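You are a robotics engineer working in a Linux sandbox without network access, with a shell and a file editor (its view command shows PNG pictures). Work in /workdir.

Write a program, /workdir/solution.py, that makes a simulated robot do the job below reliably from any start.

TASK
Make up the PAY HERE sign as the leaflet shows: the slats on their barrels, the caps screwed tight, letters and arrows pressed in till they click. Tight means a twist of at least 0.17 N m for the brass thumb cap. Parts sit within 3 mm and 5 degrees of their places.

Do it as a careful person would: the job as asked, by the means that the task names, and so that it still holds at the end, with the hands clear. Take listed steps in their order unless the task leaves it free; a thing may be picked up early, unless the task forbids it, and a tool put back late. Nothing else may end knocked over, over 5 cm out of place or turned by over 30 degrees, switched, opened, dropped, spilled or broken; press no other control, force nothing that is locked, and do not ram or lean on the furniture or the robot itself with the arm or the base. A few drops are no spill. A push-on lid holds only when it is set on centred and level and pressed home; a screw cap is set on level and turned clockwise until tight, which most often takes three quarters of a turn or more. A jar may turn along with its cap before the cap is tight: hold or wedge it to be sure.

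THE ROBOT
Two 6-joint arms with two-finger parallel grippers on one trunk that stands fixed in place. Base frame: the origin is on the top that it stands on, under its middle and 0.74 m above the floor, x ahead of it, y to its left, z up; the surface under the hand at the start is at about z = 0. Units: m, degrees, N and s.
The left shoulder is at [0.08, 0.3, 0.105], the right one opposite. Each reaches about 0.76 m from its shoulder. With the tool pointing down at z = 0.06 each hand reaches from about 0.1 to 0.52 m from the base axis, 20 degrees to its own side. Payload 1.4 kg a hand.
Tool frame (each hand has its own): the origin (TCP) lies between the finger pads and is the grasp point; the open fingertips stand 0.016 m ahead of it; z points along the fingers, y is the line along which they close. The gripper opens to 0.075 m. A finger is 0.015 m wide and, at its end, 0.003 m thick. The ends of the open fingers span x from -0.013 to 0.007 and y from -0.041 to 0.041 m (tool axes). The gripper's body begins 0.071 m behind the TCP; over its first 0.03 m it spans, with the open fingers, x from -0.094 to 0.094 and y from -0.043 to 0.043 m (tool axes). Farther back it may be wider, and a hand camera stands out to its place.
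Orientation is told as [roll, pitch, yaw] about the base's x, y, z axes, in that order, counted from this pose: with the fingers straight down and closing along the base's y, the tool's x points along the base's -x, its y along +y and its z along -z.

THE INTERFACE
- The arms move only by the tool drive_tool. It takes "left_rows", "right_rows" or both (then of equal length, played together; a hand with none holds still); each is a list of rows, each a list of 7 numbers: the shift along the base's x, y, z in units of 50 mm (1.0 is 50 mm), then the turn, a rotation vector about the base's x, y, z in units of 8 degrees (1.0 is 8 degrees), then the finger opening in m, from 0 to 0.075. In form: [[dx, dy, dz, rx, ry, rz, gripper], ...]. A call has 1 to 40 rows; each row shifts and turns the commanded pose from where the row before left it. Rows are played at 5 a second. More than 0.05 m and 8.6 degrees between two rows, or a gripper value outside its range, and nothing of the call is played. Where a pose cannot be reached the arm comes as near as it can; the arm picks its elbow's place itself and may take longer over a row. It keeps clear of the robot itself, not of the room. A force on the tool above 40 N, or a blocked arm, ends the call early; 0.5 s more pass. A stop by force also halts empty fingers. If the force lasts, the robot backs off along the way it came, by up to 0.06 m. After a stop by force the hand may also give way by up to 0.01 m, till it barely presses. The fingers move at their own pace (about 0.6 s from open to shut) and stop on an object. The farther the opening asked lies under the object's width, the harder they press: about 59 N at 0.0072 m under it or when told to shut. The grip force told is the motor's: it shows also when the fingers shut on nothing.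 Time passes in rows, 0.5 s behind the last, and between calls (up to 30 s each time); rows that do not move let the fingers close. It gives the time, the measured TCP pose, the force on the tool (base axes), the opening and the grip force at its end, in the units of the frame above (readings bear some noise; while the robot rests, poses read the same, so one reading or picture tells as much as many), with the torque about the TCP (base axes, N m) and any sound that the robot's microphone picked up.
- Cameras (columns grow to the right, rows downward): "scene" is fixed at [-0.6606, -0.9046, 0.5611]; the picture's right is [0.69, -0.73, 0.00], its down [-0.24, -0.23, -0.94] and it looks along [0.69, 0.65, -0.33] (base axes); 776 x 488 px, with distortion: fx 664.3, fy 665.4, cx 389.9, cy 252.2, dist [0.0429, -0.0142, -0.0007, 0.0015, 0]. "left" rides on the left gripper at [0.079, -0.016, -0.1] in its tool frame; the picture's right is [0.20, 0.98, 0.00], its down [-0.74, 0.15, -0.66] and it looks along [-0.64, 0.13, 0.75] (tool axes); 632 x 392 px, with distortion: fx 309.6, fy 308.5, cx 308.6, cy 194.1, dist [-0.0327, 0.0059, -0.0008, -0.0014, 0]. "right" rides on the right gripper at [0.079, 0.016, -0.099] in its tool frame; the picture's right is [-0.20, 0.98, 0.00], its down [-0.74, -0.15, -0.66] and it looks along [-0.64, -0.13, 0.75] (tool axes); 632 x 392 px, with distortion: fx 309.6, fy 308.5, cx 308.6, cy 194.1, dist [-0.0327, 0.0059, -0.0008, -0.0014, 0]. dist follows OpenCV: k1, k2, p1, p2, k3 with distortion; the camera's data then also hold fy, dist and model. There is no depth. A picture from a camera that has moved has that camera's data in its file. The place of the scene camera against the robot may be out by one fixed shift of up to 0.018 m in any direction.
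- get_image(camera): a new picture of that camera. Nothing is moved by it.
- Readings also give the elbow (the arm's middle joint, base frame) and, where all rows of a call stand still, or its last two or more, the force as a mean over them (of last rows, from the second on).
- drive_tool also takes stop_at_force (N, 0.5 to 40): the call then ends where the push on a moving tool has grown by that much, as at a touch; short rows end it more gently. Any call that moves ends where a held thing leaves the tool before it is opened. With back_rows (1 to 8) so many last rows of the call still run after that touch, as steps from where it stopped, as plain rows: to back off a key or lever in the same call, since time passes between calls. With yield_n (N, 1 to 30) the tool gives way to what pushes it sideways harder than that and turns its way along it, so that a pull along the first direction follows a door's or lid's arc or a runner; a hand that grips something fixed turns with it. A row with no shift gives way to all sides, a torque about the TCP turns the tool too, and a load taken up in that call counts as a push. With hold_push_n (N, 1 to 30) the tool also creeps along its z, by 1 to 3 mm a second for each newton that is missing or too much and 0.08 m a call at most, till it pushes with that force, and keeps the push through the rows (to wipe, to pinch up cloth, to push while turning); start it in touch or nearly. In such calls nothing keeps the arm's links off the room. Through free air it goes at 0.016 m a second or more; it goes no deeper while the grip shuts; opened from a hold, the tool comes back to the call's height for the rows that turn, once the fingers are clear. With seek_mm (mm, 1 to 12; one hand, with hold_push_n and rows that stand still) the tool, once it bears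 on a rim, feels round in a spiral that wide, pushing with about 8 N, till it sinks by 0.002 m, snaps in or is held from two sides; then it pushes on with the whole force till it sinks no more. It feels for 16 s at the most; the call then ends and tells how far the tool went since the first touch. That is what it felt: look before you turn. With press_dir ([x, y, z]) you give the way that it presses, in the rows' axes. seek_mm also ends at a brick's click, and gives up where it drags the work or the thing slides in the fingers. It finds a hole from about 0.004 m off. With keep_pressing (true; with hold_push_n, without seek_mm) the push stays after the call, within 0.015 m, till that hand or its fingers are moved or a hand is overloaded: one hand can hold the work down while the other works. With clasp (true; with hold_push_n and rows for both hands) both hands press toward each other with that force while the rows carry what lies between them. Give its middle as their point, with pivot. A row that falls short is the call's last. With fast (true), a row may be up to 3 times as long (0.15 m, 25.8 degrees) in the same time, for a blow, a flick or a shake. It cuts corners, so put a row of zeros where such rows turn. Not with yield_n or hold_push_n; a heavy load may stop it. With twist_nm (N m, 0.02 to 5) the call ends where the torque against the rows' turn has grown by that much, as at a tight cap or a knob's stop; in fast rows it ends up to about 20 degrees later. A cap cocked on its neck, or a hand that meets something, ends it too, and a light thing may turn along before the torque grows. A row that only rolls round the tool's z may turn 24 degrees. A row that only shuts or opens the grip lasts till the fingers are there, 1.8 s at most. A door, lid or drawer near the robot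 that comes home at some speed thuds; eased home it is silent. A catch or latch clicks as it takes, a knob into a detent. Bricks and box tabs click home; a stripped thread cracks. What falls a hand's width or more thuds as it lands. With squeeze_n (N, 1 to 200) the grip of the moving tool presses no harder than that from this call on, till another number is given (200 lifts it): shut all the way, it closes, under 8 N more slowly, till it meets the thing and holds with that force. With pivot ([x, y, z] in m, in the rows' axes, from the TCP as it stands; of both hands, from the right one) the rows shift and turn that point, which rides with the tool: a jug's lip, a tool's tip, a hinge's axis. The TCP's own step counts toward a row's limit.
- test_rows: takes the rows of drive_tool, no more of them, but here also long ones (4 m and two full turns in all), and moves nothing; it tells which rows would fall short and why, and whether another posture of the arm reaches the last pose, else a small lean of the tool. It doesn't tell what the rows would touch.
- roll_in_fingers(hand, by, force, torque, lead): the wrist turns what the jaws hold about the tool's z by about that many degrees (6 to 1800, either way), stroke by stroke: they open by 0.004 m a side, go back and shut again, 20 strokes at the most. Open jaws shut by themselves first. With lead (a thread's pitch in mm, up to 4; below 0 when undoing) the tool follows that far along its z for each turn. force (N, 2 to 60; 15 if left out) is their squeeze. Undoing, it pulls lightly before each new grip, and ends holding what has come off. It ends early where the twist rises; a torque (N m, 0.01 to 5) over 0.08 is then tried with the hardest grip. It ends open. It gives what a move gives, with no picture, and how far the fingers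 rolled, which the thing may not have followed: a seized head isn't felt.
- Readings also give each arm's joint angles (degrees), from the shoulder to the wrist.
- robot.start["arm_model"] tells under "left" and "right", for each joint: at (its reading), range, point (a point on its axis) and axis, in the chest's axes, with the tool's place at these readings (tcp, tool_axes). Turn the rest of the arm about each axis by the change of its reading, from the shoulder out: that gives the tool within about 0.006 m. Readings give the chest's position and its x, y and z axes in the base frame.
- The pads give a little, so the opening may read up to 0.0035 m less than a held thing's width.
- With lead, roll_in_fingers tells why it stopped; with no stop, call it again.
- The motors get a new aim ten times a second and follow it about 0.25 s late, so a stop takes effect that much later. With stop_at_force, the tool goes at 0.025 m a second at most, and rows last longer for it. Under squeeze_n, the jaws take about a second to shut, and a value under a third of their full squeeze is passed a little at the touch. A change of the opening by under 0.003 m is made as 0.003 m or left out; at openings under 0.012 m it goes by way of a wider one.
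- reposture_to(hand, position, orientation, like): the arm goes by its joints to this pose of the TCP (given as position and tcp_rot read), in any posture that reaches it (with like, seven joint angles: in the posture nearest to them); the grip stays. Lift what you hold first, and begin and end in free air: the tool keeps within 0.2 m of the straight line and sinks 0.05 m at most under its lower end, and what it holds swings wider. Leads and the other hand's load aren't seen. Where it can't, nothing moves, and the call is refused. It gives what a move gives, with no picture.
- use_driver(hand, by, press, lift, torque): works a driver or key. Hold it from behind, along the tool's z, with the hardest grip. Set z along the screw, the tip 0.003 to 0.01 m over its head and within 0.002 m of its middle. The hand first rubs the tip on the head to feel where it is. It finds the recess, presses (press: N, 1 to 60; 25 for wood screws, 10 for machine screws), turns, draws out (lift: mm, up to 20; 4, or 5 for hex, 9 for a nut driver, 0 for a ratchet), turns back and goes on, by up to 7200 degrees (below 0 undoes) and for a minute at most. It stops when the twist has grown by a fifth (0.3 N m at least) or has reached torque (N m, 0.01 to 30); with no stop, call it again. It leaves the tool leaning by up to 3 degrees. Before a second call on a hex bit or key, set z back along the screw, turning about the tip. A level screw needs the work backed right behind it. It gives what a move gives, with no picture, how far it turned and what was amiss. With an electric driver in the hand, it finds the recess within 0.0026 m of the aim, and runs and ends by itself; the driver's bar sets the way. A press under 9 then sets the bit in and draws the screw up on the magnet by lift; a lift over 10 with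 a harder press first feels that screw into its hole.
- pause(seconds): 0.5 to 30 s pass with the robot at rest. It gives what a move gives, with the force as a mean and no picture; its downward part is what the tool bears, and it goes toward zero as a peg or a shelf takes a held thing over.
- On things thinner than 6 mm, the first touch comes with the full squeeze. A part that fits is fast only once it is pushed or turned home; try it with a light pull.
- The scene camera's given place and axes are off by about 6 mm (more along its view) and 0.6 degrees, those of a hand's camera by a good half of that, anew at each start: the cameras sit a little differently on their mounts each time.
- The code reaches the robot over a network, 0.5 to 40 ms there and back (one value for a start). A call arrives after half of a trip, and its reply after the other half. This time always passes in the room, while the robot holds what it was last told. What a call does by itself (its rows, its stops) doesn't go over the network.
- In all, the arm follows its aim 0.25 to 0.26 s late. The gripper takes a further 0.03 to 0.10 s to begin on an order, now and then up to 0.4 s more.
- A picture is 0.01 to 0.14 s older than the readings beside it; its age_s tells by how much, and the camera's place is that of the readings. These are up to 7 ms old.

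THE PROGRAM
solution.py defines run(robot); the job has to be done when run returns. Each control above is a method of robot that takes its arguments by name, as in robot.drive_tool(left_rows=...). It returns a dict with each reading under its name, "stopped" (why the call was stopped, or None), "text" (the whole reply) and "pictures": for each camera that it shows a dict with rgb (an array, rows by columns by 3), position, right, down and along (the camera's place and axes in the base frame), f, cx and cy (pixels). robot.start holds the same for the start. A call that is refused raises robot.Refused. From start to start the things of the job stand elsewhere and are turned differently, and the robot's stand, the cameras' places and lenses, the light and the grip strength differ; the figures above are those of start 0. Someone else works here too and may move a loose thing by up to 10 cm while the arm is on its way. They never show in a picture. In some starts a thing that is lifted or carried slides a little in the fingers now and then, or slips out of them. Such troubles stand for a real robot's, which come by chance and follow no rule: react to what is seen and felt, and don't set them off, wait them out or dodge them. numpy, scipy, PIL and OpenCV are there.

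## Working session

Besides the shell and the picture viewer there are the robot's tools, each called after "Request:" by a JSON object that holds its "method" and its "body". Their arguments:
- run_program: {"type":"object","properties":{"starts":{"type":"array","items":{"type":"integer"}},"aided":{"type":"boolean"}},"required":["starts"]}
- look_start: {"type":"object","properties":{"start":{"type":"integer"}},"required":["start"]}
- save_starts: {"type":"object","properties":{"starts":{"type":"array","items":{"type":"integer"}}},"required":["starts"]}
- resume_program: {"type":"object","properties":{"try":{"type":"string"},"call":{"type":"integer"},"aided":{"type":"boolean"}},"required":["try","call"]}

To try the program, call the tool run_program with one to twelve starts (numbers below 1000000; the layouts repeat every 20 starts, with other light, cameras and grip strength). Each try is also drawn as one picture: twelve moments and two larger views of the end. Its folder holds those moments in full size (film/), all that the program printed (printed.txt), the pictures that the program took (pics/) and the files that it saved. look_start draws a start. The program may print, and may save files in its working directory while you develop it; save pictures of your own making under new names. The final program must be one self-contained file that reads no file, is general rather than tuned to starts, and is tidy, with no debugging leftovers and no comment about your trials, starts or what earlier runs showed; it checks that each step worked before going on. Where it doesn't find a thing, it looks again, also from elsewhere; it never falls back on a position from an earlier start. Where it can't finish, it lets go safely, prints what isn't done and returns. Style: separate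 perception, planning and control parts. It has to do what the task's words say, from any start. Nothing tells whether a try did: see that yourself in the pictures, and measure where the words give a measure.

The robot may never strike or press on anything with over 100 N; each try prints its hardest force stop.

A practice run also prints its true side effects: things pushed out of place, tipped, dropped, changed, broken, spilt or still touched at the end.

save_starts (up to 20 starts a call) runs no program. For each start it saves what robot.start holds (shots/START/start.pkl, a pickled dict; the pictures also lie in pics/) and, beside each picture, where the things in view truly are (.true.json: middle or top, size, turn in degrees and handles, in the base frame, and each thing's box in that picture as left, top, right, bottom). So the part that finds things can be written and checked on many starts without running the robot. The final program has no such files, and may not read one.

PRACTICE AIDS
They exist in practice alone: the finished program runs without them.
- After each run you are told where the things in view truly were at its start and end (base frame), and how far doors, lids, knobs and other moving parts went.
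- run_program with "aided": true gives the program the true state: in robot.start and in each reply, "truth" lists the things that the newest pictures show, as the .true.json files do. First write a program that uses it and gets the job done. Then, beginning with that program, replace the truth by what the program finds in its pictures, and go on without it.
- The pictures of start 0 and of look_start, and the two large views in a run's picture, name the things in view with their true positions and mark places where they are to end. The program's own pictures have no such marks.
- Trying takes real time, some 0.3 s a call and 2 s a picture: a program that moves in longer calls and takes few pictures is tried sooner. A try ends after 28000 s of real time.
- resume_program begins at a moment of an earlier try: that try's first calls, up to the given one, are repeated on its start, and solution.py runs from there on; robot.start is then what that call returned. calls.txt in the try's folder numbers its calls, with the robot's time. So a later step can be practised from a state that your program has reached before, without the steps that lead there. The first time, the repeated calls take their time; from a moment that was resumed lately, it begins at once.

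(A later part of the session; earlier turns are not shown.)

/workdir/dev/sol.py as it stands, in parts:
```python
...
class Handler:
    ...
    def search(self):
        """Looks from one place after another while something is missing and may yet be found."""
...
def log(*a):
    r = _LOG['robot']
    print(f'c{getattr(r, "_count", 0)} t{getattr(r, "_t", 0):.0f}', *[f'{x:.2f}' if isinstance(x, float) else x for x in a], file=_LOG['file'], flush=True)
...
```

```bash
cd /workdir && cat src/50_finding.py; cat dev/mock.py; cat dev/ed.py
```

```text
# =====================================================================
# Perception: finding things without knowing where they are
# =====================================================================

def disc(diameter):
    size = int(diameter) // 2 * 2 + 1
    return cv2.getStructuringElement(cv2.MORPH_ELLIPSE, (size, size))


@dataclass
class Grid:
    """A level raster; rows run along x and columns along y."""
    corner: np.ndarray
    shape: tuple
    pace: float

    def points(self, z):
        cells = np.moveaxis(np.indices(self.shape), 0, -1) * self.pace + self.corner
        return np.dstack([cells, np.full(self.shape, z)])

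    def cells(self, points):
        return np.round((np.asarray(points)[..., :2] - self.corner) / self.pace).astype(int)

    def value(self, image, points):
        cells = np.clip(self.cells(points), 0, np.array(self.shape) - 1)
        return image[cells[..., 0], cells[..., 1]]

    def hull(self, points, margin=0.0):
        """The mask of the cells under the points' hull."""
        mask = np.zeros(self.shape, np.uint8)
        outline = cv2.convexHull(self.cells(points)[:, ::-1].astype(np.int32))
        cv2.fillConvexPoly(mask, outline, 1)
        cv2.polylines(mask, [outline], True, 1, int(2 * margin / self.pace) + 1)
        return mask > 0


BENCH = Grid(np.array([-0.15, -0.9]), (240, 450), 0.004)
FINE = Grid(BENCH.corner, (480, 900), 0.002)


def steep(view, points):
    """Which points the camera looks down on, from not too far."""
    sight = view.camera[:3, 3] - points
    return (sight[..., 2] > 0.5 * norm(sight)) & (norm(sight) < 0.55)


def from_above(view, image, grid, z, cover):
    """The image laid out on the grid at the height z, and where it is known."""
    points = grid.points(z)
    inside = apply(inv(view.camera), points)
    return view.sample(image, view.project(inside)), view.shows(cover, inside) & steep(view, points)


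def table_colour(views):
    """The commonest pale colour ahead of the robot."""
    ahead = Grid(np.array([0.1, -0.5]), (40, 100), 0.01)
    colours = np.vstack([colour[known] for colour, known in (
        from_above(view, view.rgb, ahead, 0, view.cover(grow=6)) for view in views)]).astype(np.float32) + 1
    pale = colours[colours.max(axis=1) < 1.45 * colours.min(axis=1)]
    return np.median(pale[pale[:, 1] > 0.7 * np.percentile(pale[:, 1], 75)], axis=0)


def dark_spots(view, cover, z):
    """Where on a top at the height z there are small black discs."""
    red = view.colours(0.7)[..., 0]
    around = cv2.morphologyEx(red, cv2.MORPH_OPEN, disc(3))
    around = cv2.morphologyEx(around, cv2.MORPH_CLOSE, disc(np.clip(4.5 / (view.camera[2, 3] - z), 11, 41)))
    dark = ((red < 0.62 * around) & (around > 0.35)).astype(np.uint8)
    _, _, stats, centres = cv2.connectedComponentsWithStats(dark)
    width, height, area = stats[1:, 2:].T
    good = (area >= 4) & (area > 0.5 * width * height) & (width < 2.5 * height) & (height < 2.5 * width)
    if not good.any():
        return np.zeros((0, 2))
    points = view.ground(centres[1:][good], z)
    return points[steep(view, points) & view.shows(cover, apply(inv(view.camera), points)), :2]


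def slat_guesses(slat, spots, count=3):
    """Poses that lay the slat's holes on the most spots, each as x, y, yaw and scale."""
    holes = np.vstack([peg_holes(slat), [(-STUD_X, 0), (STUD_X, 0)]]) @ (1, 1j)
    spots = spots[:90] @ (1, 1j)
    a, b = np.triu_indices(len(holes), 1)
    i, j = np.nonzero(np.abs(np.abs(spots[:, None] - spots) - 0.11) < 0.06)
    factor = (spots[j] - spots[i])[:, None] / (holes[b] - holes[a])
    pair, model = np.nonzero(np.abs(np.abs(factor) - 1) < 0.08)
    factor = factor[pair, model]
    origin = spots[i[pair]] - factor * holes[a[model]]
    if not len(origin):
        return []
    laid = origin[:, None] + factor[:, None] * holes
    miss, nearest = cKDTree(np.c_[spots.real, spots.imag]).query(np.dstack([laid.real, laid.imag]),
                                                                 distance_upper_bound=0.003)
    merit = np.clip(1 - (miss / 0.004) ** 2, 0, 1).sum(axis=1)
    guesses = []
    while len(guesses) < count and merit.max() > 4.2:
        best = np.argmax(merit)
        met = np.isfinite(miss[best])
        turned, middle = np.polyfit(holes[met], spots[nearest[best, met]], 1)
        guesses.append((middle.real, middle.imag, np.angle(turned), abs(turned)))
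        merit[(np.abs(origin - middle) < 0.01) & (np.abs(factor - turned) < 0.2)] = merit[best] = 0
    return guesses


def find_slat(view, slat, heights):
    """The slat's fit in this picture, found by the pattern of its holes at about one of these heights."""
    eye, cover = view.camera[:3, 3], view.cover()
    for z in heights:
        for x, y, yaw, scale in slat_guesses(slat, dark_spots(view, cover, z)):
            T = flat(*(eye + (np.array([x, y, z]) - eye) / scale), yaw)
            fit = fit_edges(view, functools.partial(model_edges, slat), inv(view.camera) @ T, spread(5, 10, 4, 3), cover,
                            (4, 3, 2, 1.5, 1.5))
            if fit and fit.found > 0.7 and fit.shown > 0.3:
                return fit
    return None


def plate_guess(views):
    """The rough pose of the biggest green patch; its far side is the top, unless the marks show on the near one."""
    votes = np.zeros(BENCH.shape)
    for view in views:
        colour, known = from_above(view, view.colours(1.5), BENCH, PLATE_SIZE[2], view.cover())
        green = (colour[..., 1] > 1.25 * colour[..., 0]) & (colour[..., 1] > 0.2)
        votes += known * np.where(green, 1, -0.6)
    patch = cv2.morphologyEx((votes > 0).astype(np.uint8), cv2.MORPH_OPEN, np.ones((2, 2), np.uint8))
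    count, labels, stats, _ = cv2.connectedComponentsWithStats(cv2.morphologyEx(patch, cv2.MORPH_CLOSE, disc(5)))
    if count < 2:
        return None
    points = BENCH.points(0)[labels == 1 + np.argmax(stats[1:, cv2.CC_STAT_AREA])][:, :2]
    middle, size, angle = cv2.minAreaRect(points.astype(np.float32))
    if abs(max(size) - PLATE_SIZE[0]) > 0.04 or abs(min(size) - PLATE_SIZE[1]) > 0.04:
        return None
    yaw = (angle * DEG + (np.pi / 2 if size[0] < size[1] else 0)) % np.pi
    near, far = (flat(*middle, PLATE_SIZE[2], yaw - turned) for turned in (0, np.pi))
    marks = [sum(best_match(view, lambda eye: PLATE_MARKS, inv(view.camera) @ jiggled(T, 0.008, 0.001), view.cover())[1] ** 3
                 for view in views) for T in (near, far)]
    return near if marks[0] > 1.5 * marks[1] else far


def slid_match(view, edges, T, cover, reach=0.115, pace=0.0012):
    """Slides a flat model about from the pose T; the best score of its edges in the picture, and the pose with it."""
    span, half = int(reach / pace), np.abs(edges.points[:, :2]).max(axis=0) + reach + 2 * pace
    grid = Grid(-half, tuple((2 * half / pace).astype(int) + 1), pace)
    score, levels = np.zeros((2 * span + 1, 2 * span + 1), np.float32), np.round(edges.points[:, 2] / 0.004)
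    for layer in (edges[levels == level] for level in np.unique(levels)):
        points = apply(T, grid.points(layer.points[:, 2].mean()))
        inside = apply(inv(view.camera), points)
        known = view.shows(cover, inside) & steep(view, points)
        slopes = np.gradient(view.sample(view.colours(0.8), view.project(inside)), axis=(0, 1))
        for (i, j), outward, mix in zip(grid.cells(layer.points), np.float32(layer.outward), np.float32(layer.mix)):
            window = np.s_[i - span:i + span + 1, j - span:j + span + 1]
            if known[window].any():
                slope = slopes[0][window] * outward[0] + slopes[1][window] * outward[1]
                change = slope @ mix if mix.any() else 0.3 * np.abs(slope) @ np.ones(3, np.float32)
                score += known[window] * (np.clip(np.tanh(25 * change), -0.3, 1) - 0.25)
    return float(score.max()), T @ flat(*(np.array(np.unravel_index(np.argmax(score), score.shape)) - span) * pace, 0)


def leaflet_pose(grey):
    """Where the leaflet stands, told by its foot: a long dark line between the table and the paler paper."""
    along = np.linspace(-0.5, 0.5, 40) * (LEAFLET_WIDTH - 0.02)
    ends = [(x, side * (LEAFLET_WIDTH / 2 + inward), -np.sign(inward) / 12) for x in (0.012, 0.02, 0.028)
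            for side in (-1, 1) for inward in (-0.02, -0.012, 0.016, 0.024)]
    pattern = np.array([(x, y, weight / 40) for y in along for x, weight in ((-0.016, 0.6), (-0.004, -2), (0.012, 1.4))] + ends)
    middles = Grid(np.array([0.35, -0.4]), (90, 200), BENCH.pace).points(0)[..., :2].reshape(-1, 2)
    best = (0.15, None)
    for yaw in np.arange(-12, 12.1, 1) * DEG:
        score = BENCH.value(grey, middles[:, None] + pattern[:, :2] @ rz(yaw)[:2, :2].T) @ pattern[:, 2]
        if score.max() > best[0]:
            best = (score.max(), flat(*middles[np.argmax(score)], 0, yaw))
    return best[1]


def leaflet_edges(eye):
    """The leaflet's two sides: of its flat foot if seen from outside, else of its leaning sheet."""
    sides = []
    for side in (-1, 1):
        corner = np.array([0, side * LEAFLET_WIDTH / 2, 0])
        way = (1, 0, 0) if (eye - corner)[1] * side > 0 else (np.sin(LEAFLET_LEAN), 0, np.cos(LEAFLET_LEAN))
        sides.append(line_edges(corner, corner + 0.1 * np.array(way), (0, side, 0), 0.004, LIGHT_FALLS))
    return Edges.join(sides)


def centred_leaflet(views, T):
    """The leaflet's pose, shifted along its foot till its sides meet the pictures'."""
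    shifts = np.arange(-0.02, 0.0201, 0.001)
    scores = np.zeros(len(shifts))
    for view in views:
        cover = view.cover()
        for k, shift in enumerate(shifts):
            X = inv(view.camera) @ T @ flat(0, shift, 0)
            edges = leaflet_edges(inv(X)[:3, 3])
            seen = view.shows(cover, apply(X, edges.points))
            scores[k] += np.sum(seen * np.tanh(view.change(*view.trace(edges, X), edges.mix) / 5))
    return T @ flat(0, shifts[np.argmax(np.convolve(scores, np.ones(3), "same"))], 0)


def fixed_heights(views, flat_things):
    """The height map of what stands on the bench and is no part: boxes, leaflet, letter holder and the robot's feet."""
    total, seen, brown = np.zeros(BENCH.shape), np.zeros(BENCH.shape), np.ones(BENCH.shape, bool)
    for view in views:
        colour, known = from_above(view, view.colours(1.0), BENCH, 0, view.cover(grow=6))
        total, seen = total + known * colour[..., 1], seen + known
        brown &= ~known | (colour[..., 0] > 1.3 * colour[..., 2])
    taken = np.any([BENCH.hull(points, 0.016) for points in flat_things], axis=0)
    brown = cv2.morphologyEx((brown & (seen > 0) & ~taken).astype(np.uint8), cv2.MORPH_CLOSE, disc(3))
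    count, labels = cv2.connectedComponents(cv2.morphologyEx(brown, cv2.MORPH_OPEN, np.ones((2, 2), np.uint8)))
    spots = np.vstack([dark_spots(view, view.cover(), PEGBOARD_HEIGHT) for view in views])
    holes = np.bincount(BENCH.value(labels, spots), minlength=count)
    cells = BENCH.points(0)
    heights = np.zeros(BENCH.shape)
    for label in range(1, count):
        patch = cells[labels == label][:, :2].astype(np.float32)
        area = len(patch) * BENCH.pace ** 2
        if holes[label] > 12 and 0.02 < area < 0.05:
            heights[BENCH.hull(cv2.boxPoints(cv2.minAreaRect(patch)))] = PEGBOARD_HEIGHT
        elif area > 0.003:
            heights[BENCH.hull(patch) if area < 0.07 else labels == label] = BOX_HEIGHT
    grey = np.where((seen > 0) & ~taken & (heights == 0), total / np.maximum(seen, 1), 1.0)
    leaflet = leaflet_pose(np.clip(grey, 0.55, 1.4))
    cells = FINE.points(0)
    heights = BENCH.value(heights, cells).astype(np.float32)
    if leaflet is not None:
        behind, aside, _ = np.moveaxis(apply(inv(centred_leaflet(views, leaflet)), cells), -1, 0)
        under = (behind > -0.004) & (np.abs(aside) < LEAFLET_WIDTH / 2 + 0.001)
        heights[under] = np.minimum(0.02 + behind[under] / np.tan(LEAFLET_LEAN), 0.35)
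    for hand in HANDS:
        offset = cells - BASE[hand]
        heights[(np.abs(offset[..., 0]) < 0.04) & (np.abs(offset[..., 1]) < 0.105)] = 0.004
        heights[norm(offset[..., :2]) < 0.045] = 0.16
    heights[norm(cells[..., :2]) < 0.056] = 0.04
    heights[(cells[..., 0] < 0) & (np.abs(cells[..., 1]) < 0.03)] = 0.06
    return heights


def part_tint(colour, kind):
    """How much each pixel has the colour of this kind of part."""
    red, green, blue = np.moveaxis(colour, -1, 0) + 0.03
    if kind in BRASS:
        return (np.minimum(red, green) - blue) / (green + blue)
    return (red - green) / (red + green) if kind == "arrow" else blue / 2


def part_seeds(view, mask):
    """Points where the picture has a small white, red or brass patch within the mask, each with the kinds it may be."""
    colour = view.colours(1.0)
    per_metre = view.focal[0] / max(view.camera[2, 3] - 0.02, 0.1)
    white = tuple(kind for kind in LETTERS if kind != "arrow")
    seeds = []
    for kinds, width, least, contrast in ((white, 0.022, 0.8, 0.085), (("arrow",), 0.045, 0.6, 0.1), (BRASS, 0.042, 0.6, 0.11)):
        tint = part_tint(colour, kinds[0])
        size = int(width * per_metre)
        patches = cv2.morphologyEx(tint, cv2.MORPH_TOPHAT, np.ones((size, size), np.uint8)) > contrast
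        patches &= mask & (tint > {white: 0.5, ("arrow",): 0.19, BRASS: 0.17}[kinds])
        patches = cv2.morphologyEx(patches.astype(np.uint8), cv2.MORPH_OPEN, disc(0.0035 * per_metre))
        _, _, stats, centres = cv2.connectedComponentsWithStats(patches)
        centres = centres[1:][stats[1:, cv2.CC_STAT_AREA] > least * 1e-4 * per_metre ** 2]
        points = view.ground(centres, 0.016) if len(centres) else []
        seeds += [(point, kinds) for point in points if steep(view, point)]
    return seeds


STENCIL, STENCIL_YAWS = Grid(np.full(2, -0.030), (41, 41), 0.0015), np.arange(0, 360, 7.5) * DEG


@functools.lru_cache(maxsize=None)
def stencils(kind):
    """For each yaw, +1 inside the letter and -1 in a band around it."""
    fine = Grid(STENCIL.corner - 0.0005, (123, 123), 0.0005)
    result = []
    for yaw in STENCIL_YAWS:
        shape = np.zeros(fine.shape, np.uint8)
        cv2.fillPoly(shape, [fine.cells(ring @ rz(yaw)[:2, :2].T)[:, ::-1].astype(np.int32) for ring in OUTLINES[kind]], 1)
        signed = 2.0 * shape - cv2.dilate(shape, disc(17))
        result.append(cv2.resize(signed, STENCIL.shape, interpolation=cv2.INTER_AREA).ravel())
    return np.array(result, np.float32)


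def letter_guesses(view, point, kinds, z, count=3):
    """The kinds, places and yaws whose stencils agree best with the picture round this point."""
    patch = Grid(point[:2] + STENCIL.corner - 10 * STENCIL.pace, (61, 61), STENCIL.pace)
    tint = view.sample(part_tint(view.colours(0.8), kinds[0]), view.pixels(patch.points(z)))
    windows = np.lib.stride_tricks.sliding_window_view(tint, STENCIL.shape).reshape(21 * 21, -1).T
    guesses = []
    for kind in kinds:
        signed = stencils(kind)
        weight = np.abs(signed) / np.abs(signed).sum(axis=1, keepdims=True)
        centred = np.sign(signed) - np.sum(weight * np.sign(signed), axis=1, keepdims=True)
        variance = (weight @ windows ** 2 - (weight @ windows) ** 2 + 1e-4) * np.sum(weight * centred ** 2, axis=1)[:, None]
        agreement = (weight * centred) @ windows / np.sqrt(variance)
        for _ in range(2):
            turned, window = np.unravel_index(np.argmax(agreement), agreement.shape)
            middle = point[:2] + (np.array(divmod(window, 21)) - 10) * STENCIL.pace
            guesses.append((float(agreement.max()), kind, *middle, STENCIL_YAWS[turned]))
            agreement[np.abs(wrap(STENCIL_YAWS - STENCIL_YAWS[turned])) < 40 * DEG] = -1
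    guesses.sort(reverse=True)
    return [guess[1:] for guess in guesses[:count] if guess[0] > max(0.5, guesses[0][0] - 0.12)]


def measure(view, kind, guess, cover, shift=0.003, turned=6 * DEG):
    """The pose and fit of a part that lies near the pose guess."""
    on_slat = kind in BRASS and guess[2, 3] > PLATE_SIZE[2] + SLAT_TOP   # brass mirrors the wood
    edges_from = functools.partial(outline_edges if on_slat else model_edges, kind)
    expected = inv(view.camera) @ guess
    pace = max(1.3 * norm(expected[:3, 3]) / view.focal[0], shift / 10)
    yaws = (0,) if kind in BRASS else np.linspace(-turned, turned, 2 * int(turned / (3 * DEG)) + 1)
    start, _ = best_match(view, edges_from, inv(view.camera) @ jiggled(guess, shift, pace, yaws), cover)
    fit = fit_edges(view, edges_from, start, spread(5, 0.6, 3 if kind in LEAN else 0.7, 8), cover, (3, 2, 1.5))
    return (view.camera @ fit.X, fit) if fit else (guess, None)


def shows_brass(view, T, cover):
    """Whether the picture has brass round the point T rather than steel; None if it does not tell."""
    points = apply(T, at_height(np.vstack([(0, 0), circle(0.0015, 6), circle(0.003, 10)]), 0))
    inside = apply(inv(view.camera), points)
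    if not np.all(view.shows(cover, inside) & steep(view, points) & (norm(inside) < 0.35)):
        return None
    tints = np.sort(part_tint(view.sample(view.colours(0.6), view.project(inside)), "cap"))
    log('    stud tint', tints[:3] * 100, norm(inside[0]))  #D
    return True if tints[1] > 0.21 else False if tints[1] < 0.05 else None


def quality(fit):
    if fit is None:
        return 0.0
    return fit.found * min(1.0, 0.1 + fit.shown) - 0.3 * max(0.0, fit.scatter - 0.2) - min(0.1, 0.002 * fit.strain)


PAD_MIDDLE = pose(None, (0, 0, 0.011))


def in_fingers(view, kind, last, anchor, firm=True):
    """How a held part sits in the tool's axes, and whether it has slid from the pose anchor; None if it is not seen."""
    edges_from, cover, camera = functools.partial(outline_edges, kind), view.cover(grow=2), inv(view.mount)

    def fit_from(start, prior, sigma):
        lever = adjoint(inv(prior) @ PAD_MIDDLE) * np.r_[sigma[:3] * MM, sigma[3:] * DEG]
        return fit_edges(view, edges_from, camera @ start, lever @ lever.T, cover, (6, 4, 3, 2, 1.5), camera @ prior)

    def merit(fit):
        return fit.found - 0.003 * fit.strain if fit and fit.found > 0.5 else -1

    loose = np.array([3, 0.4, 3, 0.6, 6, 0.8] if firm else [3, 1.5, 3, 6, 6, 6])
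    steady = fit_from(last, anchor, np.array([1, 0.4, 0.6, 0.6, 1.5 if kind in SLATS + tuple(LEAN) else 0.7, 0.8]) if firm else loose)
    slid = None
    if merit(steady) < 0.88:
        swings = np.linspace(-1, 1, 13) * (9 if kind in SLATS else 24) * DEG
        slides = np.array([pose(ry(swing), (x * MM, 0, z * MM)) for x in range(-9, 10) for swing in swings for z in range(-6, 7, 2)])
        start = inv(camera) @ best_match(view, edges_from, camera @ PAD_MIDDLE @ slides @ inv(PAD_MIDDLE) @ last, cover)[0]
        slid = fit_from(start, blend(start, last, 0.3), loose)
    log('    in_fingers', kind, *[f and (round(f.found, 2), round(f.strain)) for f in (steady, slid)], slid and mm(difference(PAD_MIDDLE, view.mount @ slid.X @ inv(last) @ PAD_MIDDLE)))  #D
    if merit(slid) > max(merit(steady) + 0.15, 0.6):
        return view.mount @ slid.X, True
    return (view.mount @ steady.X, False) if merit(steady) > 0.3 else None


"""ideal robot, stubbed perception: catches slips in the control code and shows routes"""
from util import *
import pickle,time,sol
class Mock:
    def __init__(s,start):
        s.start=start; s._count=0; s.r={k:v for k,v in start.items() if k!='pictures'}; s.T={}; s.t=0; s.turned=0
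        for h in HANDS:
            a,b,c=np.array(start[h+'_tcp_rot'])*DEG; s.T[h]=pose(rz(c)@ry(b)@rx(a)@DOWN,start[h+'_position'])
    def drive_tool(s,**k):
        s._count+=1; h='left' if 'left_rows' in k else 'right'; rows=k[h+'_rows']; assert 1<=len(rows)<=40; s.t+=0.2*len(rows)+0.5
        for r in (rows[:2] if 'twist_nm' in k and s.turned>=5 else rows):
            assert norm(np.array(r[:3]))<=1.001 and norm(np.array(r[3:6]))<=1.07 and 0<=r[6]<=0.075
            s.T[h]=pose(turn(np.array(r[3:6])*8*DEG)@s.T[h][:3,:3],s.T[h][:3,3]+np.array(r[:3])*.05)
        r=dict(s.r,stopped=None,text='',t=s.t)
        r[h+'_position']=s.T[h][:3,3]; r[h+'_tcp_rot']=Rotation.from_matrix(s.T[h][:3,:3]@DOWN).as_euler('xyz',degrees=True); r[h+'_width']=max(rows[-1][6],s.width)
        r[h+'_moment']=[0,0,0.4 if s.turned>=6 else 0]
        s.r=dict(r)
        if 'hold_push_n' in k: r['heard']='snap'
        if 'twist_nm' in k:
            s.turned+=1
            if s.turned>=6: r['stopped']='torque'
        return r
for n in eval(sys.argv[1]):
    run=f'{"007" if n<10 else "011"}_start{n}'; V=load_views(run); t0=time.time()
    R=Mock(next(records(run))[2]); R.width=0; sol._LOG.update(file=open(f'../tmp/mock{n}.txt','w'),robot=R); M=SignMaker(R)
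    w=pickle.load(open(f'../tmp/w{n}.pkl','rb')); M.world=w; M.planner=Planner(w)
    for a in M.arms.values(): a.estimator=w.estimator; a.swing(mirrored(a.hand,PARKED))
    M.survey=lambda:None; sol.checkpoint=lambda *a:None
    def look():
        v=w.last_view[M.arm.hand]; v.camera=M.arm.pose@v.mount; R.t+=1.4; return v
    M.look=look; w.find_again=lambda v,p:True; sol.in_fingers=lambda v,k,a,b,f:(a,False)
    def spot(v): w.doubt*=1-0.85*clearness(v,v.camera,v.cover(grow=15))
    w.spot_parts=spot
    pinch=M.pinch
    def p2(part,slot,g): R.width=g.width; R.turned=0; pinch(part,slot,g)
    M.pinch=p2
    route=M.planner.route
    def r2(hand,a,b,opening,load=()):
        way=route(hand,a,b,opening,load); ob=Obstacles(w.heights()); pts=np.vstack([gripper_points(hand,round(opening,2)),*load]); Q=[a]+way
        q=np.vstack([np.linspace(x,y,40) for x,y in zip(Q,Q[1:])]); room=ob.room(apply(w.estimator.tool(hand,q,0),pts),ob.TIGHT); br=body_room(hand,q,opening,load)
        if room.min()<0.002 or br.min()<min(0.002,br[0],br[-1])-0.001:
            print('  route',n,hand,f'room {room.min()*1000:.0f} at {room.argmin()}/{len(q)} body {br.min()*1000:.0f} at {br.argmin()}',[np.round(x/DEG).astype(int).tolist() for x in Q])
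        return way
    M.planner.route=r2
    try: M.make_sign(); M.withdraw()
    except Exception: import traceback; print(traceback.format_exc()[-300:])
    L=open(f'../tmp/mock{n}.txt').read().splitlines()
    print(n,f'cpu {time.time()-t0:.0f}s sim {R.t:.0f}s calls {R._count}','undone',[s.kind for s in w.slots if not s.done],'plans',sum('PLAN' in l for l in L),'search',sum('SEARCH' in l for l in L),[l for l in L if 'SETBACK' in l][:4],flush=True)
def sub(f,a,b,n=1):
    f='/workdir/src/'+f if not f.startswith('/') else f
    s=open(f).read(); assert s.count(a)>=1,(f,a); assert n!=1 or s.count(a)==1,(f,a,s.count(a)); open(f,'w').write(s.replace(a,b))
def between(f,a,b,new):
    f='/workdir/src/'+f; s=open(f).read(); i=s.index(a); j=s.index(b,i) if b else len(s); open(f,'w').write(s[:i]+new+s[j:])
```

```bash
cd /workdir/dev && cat lg.sh && ls ../runs/014_start12 && grep -n "pressed\|pulled\|SAID" ../runs/014_start12/log.txt | cut -c1-170 | tail -40; cat tail_log.py | head -60
```

```text
#!/bin/bash
# lg.sh run from to [grep -v pattern]
awk -v a=$2 -v b=$3 '{c=substr($1,2)+0} c>=a&&c<=b' /workdir/runs/$1/log.txt | grep -v -E "${4:-XXXX}" | sed -E 's/ +/ /g; s/\[ /[/g; s/ t[0-9]+ / /' | cut -c1-${W:-150}
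calls.txt
film
film.png
fits.pkl
log.txt
pics
printed.txt
rec.pkl
solution.py
285:c311 t507     SAID stopped in row 17 (right hand): the torque grew by the amount asked; the commanded pose is now the measured one STOP stopped in row 17 (right hand)
328:c383 t667     SAID stopped in row 7 (left hand): the torque grew by the amount asked; the commanded pose is now the measured one STOP stopped in row 7 (left hand): th
449:c555 t910     SAID stopped in row 4 (right hand): the torque grew by the amount asked; the commanded pose is now the measured one STOP stopped in row 4 (right hand): 
518:c639 t1094     SAID stopped in row 15 (left hand): the torque grew by the amount asked; the commanded pose is now the measured one STOP stopped in row 15 (left hand):
548:c671 t1138     SAID heard: snap
549:c671 t1138   pressed 18 [ 0.7  0.2 -2.6  1.4 -0.4 -0.1] F [ 0.3 -4.2 17.5] True
572:c696 t1166     SAID heard: snap
573:c696 t1166   pressed 18 [ 0.7  0.6 -2.2  1.3  0.2 -0.4] F [ 2.6  1.7 18.1] True
603:c722 t1200     SAID heard: snap
604:c722 t1200   pressed 18 [ 0.6 -0.8 -0.9  1.1 -0.3  0.3] F [ 2.2 -1.2 18.2] True
644:c766 t1262   pressed 18 [ 0.6 -0.8  2.9  1.2 -1.1 -0.2] F [ 3.4  0.9 16.5] False
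645:c767 t1266   pressed 28 [ 0.1 -2.   0.3  1.9 -2.4 -0.2] F [ 0.9  2.6 27.3] False
650:c769 t1267   pulled [-0.3  1.2  3.8 -1.4 -0.3  0.1] F [ 0.   2.4 22.1]
687:c799 t1312     SAID heard: snap
688:c799 t1312   pressed 18 [ 0.8  0.1 -2.3  1.  -1.   0. ] F [-0.6 -2.5 16.8] True
770:c877 t1430     SAID heard: snap
771:c877 t1430   pressed 18 [ 1.9 -0.2 -0.8  1.  -1.   0.3] F [-1.1  3.2 18.8] True
796:c899 t1459     SAID heard: snap
797:c899 t1459   pressed 18 [-0.7 -0.2 -0.9 -0.7  0.  -0.2] F [ 0.6  1.1 18.8] True
819:c922 t1491     SAID heard: snap
820:c922 t1491   pressed 18 [ 1.  -0.2 -0.3 -0.3 -0.4  0.1] F [ 0.  -3.7 17.5] True
821:c923 t1492     SAID stopped in row 1 (left hand): the force on the tool passed its limit at 40 N (the readings are from after the stop); the commanded pose is now the
843:c945 t1522   pressed 18 [ 1.3  2.  -3.1  1.5 -0.5 -0.1] F [ 1.7  1.1 18.6] False
844:c946 t1526   pressed 28 [ 0.6 -0.2 -6.7  1.2 -0.6 -0.3] F [ 1.5  1.8 27.7] False
850:c948 t1527   pulled [-0.7  3.3 -2.4 -0.6  0.8  1.4] F [-1.6  1.3 16.8]
879:c978 t1567   pressed 18 [ 1.4  3.1 -2.   1.6 -1.  -0.4] F [-0.3 -0.2 18.1] False
880:c979 t1571   pressed 28 [ 0.3  1.9 -5.7  1.9 -1.3 -0.6] F [-3.1  2.4 28.1] False
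886:c981 t1572   pulled [-0.7  3.6  0.3 -3.2  0.6  1.1] F [-1.5  1.6 17.7]

np.set_printoptions(precision=1, suppress=True, linewidth=200)
_LOG = {'file': None, 'robot': None}
def said(r):
    keep=[l for l in r['text'].splitlines() if not l.startswith(('t:','left_','right_','chest','stops so','left joints','right joints','truth'))]
    return ' | '.join(keep)+(' STOP '+str(r['stopped']) if r['stopped'] else '')
def log(*a):
    r = _LOG['robot']
    print(f'c{getattr(r, "_count", 0)} t{getattr(r, "_t", 0):.0f}', *[f'{x:.2f}' if isinstance(x, float) else x for x in a], file=_LOG['file'], flush=True)
def mm(T):
    if T is None: return None
    v = difference(np.eye(4), T) if np.ndim(T) == 2 else np.asarray(T)
    return np.r_[v[:3] * 1000, v[3:] / DEG]
def log_fit(view, kind, X):
    if _LOG.get('fits'):
        import pickle
        pickle.dump((getattr(_LOG['robot'], '_count', 0), kind, X), _LOG['fits']); _LOG['fits'].flush()
def begin(robot):
    robot = _Recorder(robot); _LOG.update(file=open('log.txt', 'w'), robot=robot, fits=open('fits.pkl', 'wb')); cv2.setNumThreads(1)
    return robot
def checkpoint(worker, name):
    log('STEP', name)
```

```bash
cd /workdir/dev && grep -h "pressed" ../runs/014_start1*/log.txt ../runs/012_start*/log.txt | cut -c1-150 | head -70
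```

```text
c614 t1082   pressed 18 [ 0.9  0.1 -3.4  1.5 -1.9  0.2] F [ 4.  -0.5 15.6] True
c641 t1117   pressed 18 [-1.7  1.1 -1.5  2.5 -1.6 -0.1] F [ 0.1  0.  15.3] False
c642 t1120   pressed 28 [-2.   0.7 -3.8  3.5 -2.3 -0.3] F [-2.  -1.7 26.3] False
c766 t1298   pressed 18 [  6.5   0.1 -41.    0.6  -0.8  -0.2] F [ 1.   0.  14.8] False
c767 t1302   pressed 28 [  7.3   0.4 -42.1   1.5  -0.7  -0.4] F [-1.8  0.2 26.9] False
c631 t1170   pressed 18 [-0.8  1.7 -2.2  1.9  0.2 -0. ] F [ 1.9 -2.7 15.4] True
c650 t1198   pressed 18 [ 1.2  0.5 -2.3  1.3 -1.4 -0.2] F [-0.5  1.2 16.6] True
c677 t1234   pressed 18 [-0.1  2.2 -4.7  2.5 -0.   0.2] F [ 3.4 -0.6 17.9] True
c838 t1590   pressed 18 [-0.6  1.4 -3.9  1.5 -0.4  0.3] F [ 1.9 -0.9 17.5] True
c671 t1138   pressed 18 [ 0.7  0.2 -2.6  1.4 -0.4 -0.1] F [ 0.3 -4.2 17.5] True
c696 t1166   pressed 18 [ 0.7  0.6 -2.2  1.3  0.2 -0.4] F [ 2.6  1.7 18.1] True
c722 t1200   pressed 18 [ 0.6 -0.8 -0.9  1.1 -0.3  0.3] F [ 2.2 -1.2 18.2] True
c766 t1262   pressed 18 [ 0.6 -0.8  2.9  1.2 -1.1 -0.2] F [ 3.4  0.9 16.5] False
c767 t1266   pressed 28 [ 0.1 -2.   0.3  1.9 -2.4 -0.2] F [ 0.9  2.6 27.3] False
c799 t1312   pressed 18 [ 0.8  0.1 -2.3  1.  -1.   0. ] F [-0.6 -2.5 16.8] True
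c877 t1430   pressed 18 [ 1.9 -0.2 -0.8  1.  -1.   0.3] F [-1.1  3.2 18.8] True
c899 t1459   pressed 18 [-0.7 -0.2 -0.9 -0.7  0.  -0.2] F [ 0.6  1.1 18.8] True
c922 t1491   pressed 18 [ 1.  -0.2 -0.3 -0.3 -0.4  0.1] F [ 0.  -3.7 17.5] True
c945 t1522   pressed 18 [ 1.3  2.  -3.1  1.5 -0.5 -0.1] F [ 1.7  1.1 18.6] False
c946 t1526   pressed 28 [ 0.6 -0.2 -6.7  1.2 -0.6 -0.3] F [ 1.5  1.8 27.7] False
c978 t1567   pressed 18 [ 1.4  3.1 -2.   1.6 -1.  -0.4] F [-0.3 -0.2 18.1] False
c979 t1571   pressed 28 [ 0.3  1.9 -5.7  1.9 -1.3 -0.6] F [-3.1  2.4 28.1] False
c694 t1191   pressed 18 [-0.5  1.3 -2.1  1.5  0.4  0.2] F [ 2.9 -0.6 17.8] True
c718 t1222   pressed 18 [-0.2 -0.2 -0.9  1.4 -1.  -0.2] F [ 1.3  3.4 18.3] True
c762 t1284   pressed 18 [-0.9  0.2 -1.8  1.3  0.2 -0.3] F [ 0.7  0.2 18.2] True
c808 t1354   pressed 18 [ 0.1  0.5 -2.9  1.6 -1.1  0. ] F [ 3.7 -0.5 17.2] True
c935 t1542   pressed 18 [ 0.1  0.1 -1.4  1.1 -0.9 -0.1] F [-1.1  3.1 18.5] True
c1024 t1743   pressed 18 [-0.3 -0.2  0.4  0.5 -0.6 -0.1] F [ 2.3  4.1 18.2] True
c1046 t1777   pressed 18 [-0.7  0.  -0.2  0.8 -0.2  0.2] F [ 0.  -2.7 18.8] True
c1087 t1838   pressed 18 [ 0.1 -0.4  1.1  0.3  0.4  0.4] F [-0.8  1.1 18.4] True
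c772 t1177   pressed 18 [ 2.2  0.9 -3.6  1.9 -2.3  0.4] F [ 4.  -1.5 15.6] True
c799 t1211   pressed 18 [-0.9  0.9  0.1  2.4 -1.9  0.2] F [ 0.3  0.3 16. ] False
c800 t1214   pressed 28 [-0.8  0.8 -0.7  3.5 -3.2  0.2] F [-3.3  3.2 26.1] False
c898 t1358   pressed 18 [ 0.2  0.1 -0.9  2.6  1.7 -0.3] F [-1.2 -0.5 15.5] False
c899 t1361   pressed 28 [ 0.3 -0.1 -3.5  3.6  2.8 -0. ] F [-2.3 -3.7 26.2] True
c643 t1174   pressed 18 [-0.   0.8 -2.5  1.7 -0.1  0.2] F [ 0.  -1.1 16.7] True
c667 t1208   pressed 18 [ 0.3 -1.1 -3.2  1.9 -1.2 -0.3] F [-2.3  4.3 15.6] True
c696 t1245   pressed 18 [ 0.1 -0.3 -3.1  1.3 -0.7  0.2] F [-1.4  3.2 17.5] True
c582 t1075   pressed 18 [ 1.7  1.  -3.5  1.8 -1.8  0.2] F [ 4.2 -0.5 16.1] True
c603 t1106   pressed 18 [-0.  -0.1  0.3  2.1 -2.3 -0. ] F [-0.4 -1.1 16.4] False
c604 t1109   pressed 28 [-0.3 -0.5 -0.2  3.1 -3.3  0. ] F [-2.2  1.7 26.9] False
c706 t1262   pressed 18 [ 2.2  0.  -0.6  2.1  1.   0. ] F [-1.4  1.5 14.5] False
c707 t1266   pressed 28 [ 2.  -0.2 -3.3  3.2  1.7  0.3] F [-2.5  0.4 26.4] False
c734 t1312   pressed 18 [ 1.2 -0.4 -1.5  1.5 -2.9  0.2] F [ 1.1  0.4 16.2] True
c790 t1406   pressed 18 [ 1.  -1.   3.2  1.   1.2  0.5] F [ 4.2  1.  16.3] False
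c791 t1409   pressed 28 [ 0.9 -1.2 -0.   2.1  1.9  0.5] F [ 0.4 -1.2 26.8] False
c822 t1449   pressed 18 [ 0.5  0.1 -0.8  1.7 -2.4 -0.2] F [-0.4 -2.4 16.5] False
c823 t1452   pressed 28 [-0.7 -0.9 -3.1  2.5 -3.2 -0.3] F [-0.9 -1.2 27.4] False
c847 t1484   pressed 18 [ 1.  -0.5 -1.1  1.2 -2.4  0. ] F [ 0.   0.  16.2] True
c904 t1578   pressed 18 [-0.1 -0.3 -1.8  1.1  1.4 -0.5] F [-1.2 -3.4 18.4] True
c968 t1783   pressed 18 [-0.6 -0.1 -0.5  1.5  0.1  0. ] F [ 0.  -1.9 17.1] True
c991 t1818   pressed 18 [ 1.1 -0.6 -0.8  1.  -1.1  0.2] F [-0.6  3.3 18.8] True
c1017 t1850   pressed 18 [-1.1  1.1 -3.1  1.4  0.4 -0.2] F [ 4.   0.3 17.9] True
c1047 t1892   pressed 18 [ 0.6 -0.6 -1.5  1.6 -0.6 -0.1] F [ 2.6 -3.2 16.3] True
c1072 t1934   pressed 18 [-0.9  0.1 -1.4  1.8 -0.  -0.6] F [ 0.1 -0.6 18.2] True
c1106 t1981   pressed 18 [-0.4  0.1 -0.2  0.7  0.3 -0. ] F [ 1.1 -2.  19.7] True
c1132 t2017   pressed 18 [-0.  -0.1 -0.8  1.  -0.5  0.1] F [-0.9 -0.4 17.9] True
c1168 t2081   pressed 18 [-0.2 -0.6 -0.9  1.2 -0.7  0.4] F [-0.1  3.8 18.4] True
c1190 t2120   pressed 18 [-0.8 -0.1 -0.7 -0.8  0.2  0.1] F [ 7.7  0.2 16.2] False
c1191 t2124   pressed 28 [-0.9 -1.2 -2.5 -1.6  0.2  0.1] F [14.1 -1.4 28.4] False
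```

```bash
cd /workdir/dev && python3 - <<'E'
import re,glob,numpy as np
for kind in ('cap','barrel'):
    vals=[]
    for f in sorted(glob.glob('../runs/014_start*/log.txt')):
        L=open(f).read().splitlines(); cur=None
        for i,l in enumerate(L):
            m=re.search(r'PLAN (\w+)',l)
            if m: cur=m.group(1)
            if 'sunk?' in l and cur==kind:
                h=float(re.findall(r'\[([^\]]*)\]',l)[1].split()[0])
                nxt=L[i+1].split(None,2)[2][:12]
                if kind=='cap': vals.append((round(h+8,1),nxt.split()[0]))
    if vals: print(kind,sorted(vals))
E
grep -h "lowered" ../runs/014_start1*/log.txt | cut -c1-90 | awk 'NR%3==0' | head -24; grep -c "heard: pop\|pop" ../runs/014_start1*/log.txt
```

```text
cap [(2.8, 'stroke'), (3.1, 'stroke'), (3.4, 'stroke'), (3.5, 'stroke'), (3.9, 'stroke'), (3.9, 'stroke'), (4.0, 'stroke'), (4.0, 'stroke'), (4.0, 'stroke'), (4.1, 'stroke'), (4.1, 'stroke'), (4.1, 'stroke'), (4.2, 'stroke'), (4.2, 'stroke'), (4.2, 'stroke'), (4.2, 'stroke'), (4.3, 'stroke'), (4.4, 'stroke'), (4.4, 'stroke'), (4.5, 'stroke'), (4.6, 'stroke'), (4.7, 'stroke'), (4.8, 'stroke'), (4.9, 'stroke'), (4.9, 'stroke'), (5.0, 'stroke'), (5.0, 'stroke'), (5.2, 'stroke'), (5.2, 'stroke'), (5.3, 'stroke'), (5.9, 'stroke'), (5.9, 'stroke'), (6.2, 'sunk?'), (6.2, 'sunk?'), (6.3, 'sunk?'), (6.3, 'sunk?'), (6.3, 'sunk?'), (6.3, 'track'), (6.4, 'sunk?'), (6.4, 'sunk?'), (6.4, 'sunk?'), (6.4, 'track'), (6.5, 'sunk?'), (6.5, 'sunk?'), (6.6, 'sunk?'), (6.7, 'sunk?'), (6.7, 'sunk?'), (6.7, 'track'), (6.8, 'sunk?'), (6.8, 'sunk?'), (6.8, 'sunk?'), (6.9, 'sunk?'), (6.9, 'sunk?'), (7.0, 'sunk?'), (7.0, 'sunk?'), (7.0, 'track'), (7.2, 'sunk?')]
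c128 t159   lowered [ 0.2 -0.3 -0.  -0.2 -0.4 -0. ] F [1.3 1.6 2.4]
c245 t311   lowered [-0.5  0.   5.5  1.6  1.5 -0.1] F [0.6 1.  9.7]
c154 t222   lowered [-0.1  0.9 -0.1  0.2  0.2  0.1] F [0.8 0.  2.8]
c269 t398   lowered [ 2.6 -0.2  0.1  0.6 -1.3 -0.3] F [-0.1  2.  11.3]
c155 t231   lowered [ 0.1  0.4  0.6 -0.1 -0.1  0.1] F [0.2 0.2 3.6]
c249 t357   lowered [ 1.3 -1.2 -0.7 -0.1 -0.8 -0.5] F [-1.6  1.2 13. ]
c126 t162   lowered [ 0.1  0.   0.7  0.1 -0.5 -0. ] F [ 0.1  0.  -0.4]
c230 t293   lowered [ 0.1  0.3 -2.   0.5  0.7 -0.1] F [ 1.1  2.7 10.1]
c131 t171   lowered [ 0.6 -0.3  0.5  0.5 -0.4 -0.1] F [ 1.1 -0.5 -0.1]
c203 t255   lowered [-4.1  0.7  7.7  0.7 -0.2  0.2] F [-0.1  2.4 12.1]
c139 t202   lowered [ 0.7 -0.9  0.  -0.2 -0.2 -0.1] F [-0.8 -0.1  4.9]
c239 t334   lowered [ 0.7  0.4 -1.4  0.1 -0.   0. ] F [ 0.8 -1.6 10.2]
c123 t155   lowered [ 0.6  0.5  1.5  0.6 -0.3  0.1] F [-1.  -1.2  0.1]
c220 t286   lowered [ 0.7  0.4 -1.5  0.6  0.7  0. ] F [1.  1.9 9.2]
c169 t267   lowered [ 0.3  0.5  0.1  0.3  0.2 -0. ] F [-0.1  0.3  1.4]
c281 t418   lowered [ 0.8  0.6 -1.4  0.1  0.3  0.3] F [-0.2 -2.3 10.4]
c132 t167   lowered [ 0.6 -0.2 -0.3  0.1 -0.6  0.1] F [ 0.5  0.3 -0.5]
c235 t300   lowered [ 0.4  0.8  6.5  0.6 -0.2  0.2] F [ 1.8 -1.7 10.6]
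c139 t194   lowered [ 0.6  0.3 -0.5  0.5  0.1  0.1] F [0.2 0.3 1.8]
c229 t311   lowered [-0.6  0.3 -2.7  0.9  0.3 -0.1] F [1.6 3.9 9.8]
../runs/014_start10/log.txt:0
../runs/014_start11/log.txt:2
../runs/014_start12/log.txt:0
../runs/014_start13/log.txt:0
../runs/014_start14/log.txt:0
../runs/014_start15/log.txt:0
../runs/014_start16/log.txt:2
../runs/014_start17/log.txt:0
../runs/014_start18/log.txt:0
../runs/014_start19/log.txt:0
```

```bash
cd /workdir/dev && for s in 11 16; do grep -n -B7 -A2 "pop" ../runs/014_start$s/log.txt | grep -v "track\|in_fingers" | cut -c1-140; echo; done
```

```text
580-c673 t1222   hover [-0.4 -0.6 -0.3  0.3  0.1 -0.2]
581-c674 t1224   sunk? [ 0.   0.6 -2.7  0.6 -0.1 -0.1] [-2.6 -2.9] F [ 2.1 -1.   1.7]
582-c675 t1227   sunk? [-0.2  1.4 -3.4  1.   0.1  0.4] [-3.1 -3.5] F [-2.1 -0.1 -1.1]
583-c676 t1230   sunk? [-0.7  1.8 -5.1  0.9  0.4  0.3] [-4.9 -5.3] F [ 2.  -0.4  1. ]
584-c677 t1234     SAID heard: snap
585-c677 t1234   pressed 18 [-0.1  2.2 -4.7  2.5 -0.   0.2] F [ 3.4 -0.6 17.9] True
586-c679 t1237 PLAN arrow [525.  575.4  19.5] slot 14 left cost 10.07 final tilt 20.00 w 12.40 
587:c680 t1249     SAID heard: pop
588-c681 t1249     measured arrow (0.1, 1.0, 1) [ 1.7 -5.4 -0.   0.2 -0.  -2. ]
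589-c681 t1249 SETBACK the arrow is not where it was
--
723-c833 t1579   hover [-1.8 -0.1  0.   0.5  0.4  0. ]
724-c836 t1583   sunk? [ 0.3  1.1 -2.7  0.1 -0.1 -0.1] [-2.6 -2.7] F [ 0.6 -0.7  1.2]
725-c837 t1586   sunk? [-0.7  1.4 -5.8  0.4 -0.1  0.3] [-5.7 -5.9] F [-0.5 -0.7  0.2]
726-c838 t1590     SAID heard: snap
727-c838 t1590   pressed 18 [-0.6  1.4 -3.9  1.5 -0.4  0.3] F [ 1.9 -0.9 17.5] True
728-c840 t1593 SEARCH {'arrow'} left [-80. -14. 114.  80.  35. 110.] doubt 1352.00
729-c840 t1593 route left spare -0.40
730:c841 t1597     SAID heard: pop

524-c768 t1164   sunk? [-0.6 -0.7 -2.4 -0.   0.1  0.2] [-2.4 -2.4] F [ 2.9 -2.2  2.7]
525-c769 t1167   sunk? [ 0.1 -0.8 -2.5 -0.  -0.1  0.5] [-2.5 -2.4] F [-0.7 -0.6  3.1]
526-c770 t1170   sunk? [-0.5 -0.6 -2.3 -0.  -0.3  0.2] [-2.3 -2.3] F [ 1.3 -1.3  3.7]
527-c771 t1173   sunk? [ 0.5  1.8 -7.6  0.1 -0.   0.4] [-7.6 -7.6] F [0.4 0.3 0.9]
528-c772 t1177     SAID heard: snap
529-c772 t1177   pressed 18 [ 2.2  0.9 -3.6  1.9 -2.3  0.4] F [ 4.  -1.5 15.6] True
530-c774 t1180 PLAN P [499.2 413.3  19.8] slot 11 left cost 4.83 final tilt 10.00 w 44.00 
531:c775 t1183     SAID heard: pop
532-c776 t1183     measured P (1.0, 1.0, 5) [ 1.1 -2.   0.9  0.7 -0.2  0.1]
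533-c778 t1184     measured P (1.0, 1.0, 1) [-1.   1.4  0.1 -0.1 -0.5  0.4]
--
645-c896 t1353   hover [-0.1  0.8 -0.6  0.   0.2 -0. ]
646-c897 t1355   sunk? [ 0.2  0.1 -5.2  0.3  0.1 -0. ] [-5.1 -5.3] F [ 0.8  1.5 -0.9]
647-c898 t1358   pressed 18 [ 0.2  0.1 -0.9  2.6  1.7 -0.3] F [-1.2 -0.5 15.5] False
648-c899 t1361     SAID heard: snap
649-c899 t1361   pressed 28 [ 0.3 -0.1 -3.5  3.6  2.8 -0. ] F [-2.3 -3.7 26.2] True
650-c901 t1364 PLAN Y [ 84.8 104.5  16.1] slot 13 right cost 4.81 final tilt 10.00 w 44.00 
651-c901 t1364 route right spare -0.20
652:c902 t1367     SAID heard: pop
653-c903 t1367     measured Y (0.14, 0.77, 2) [ 3.   0.9 -0.1 -1.8 -2.6  4.3]
654-c903 t1367 SETBACK the Y is not where it was
```

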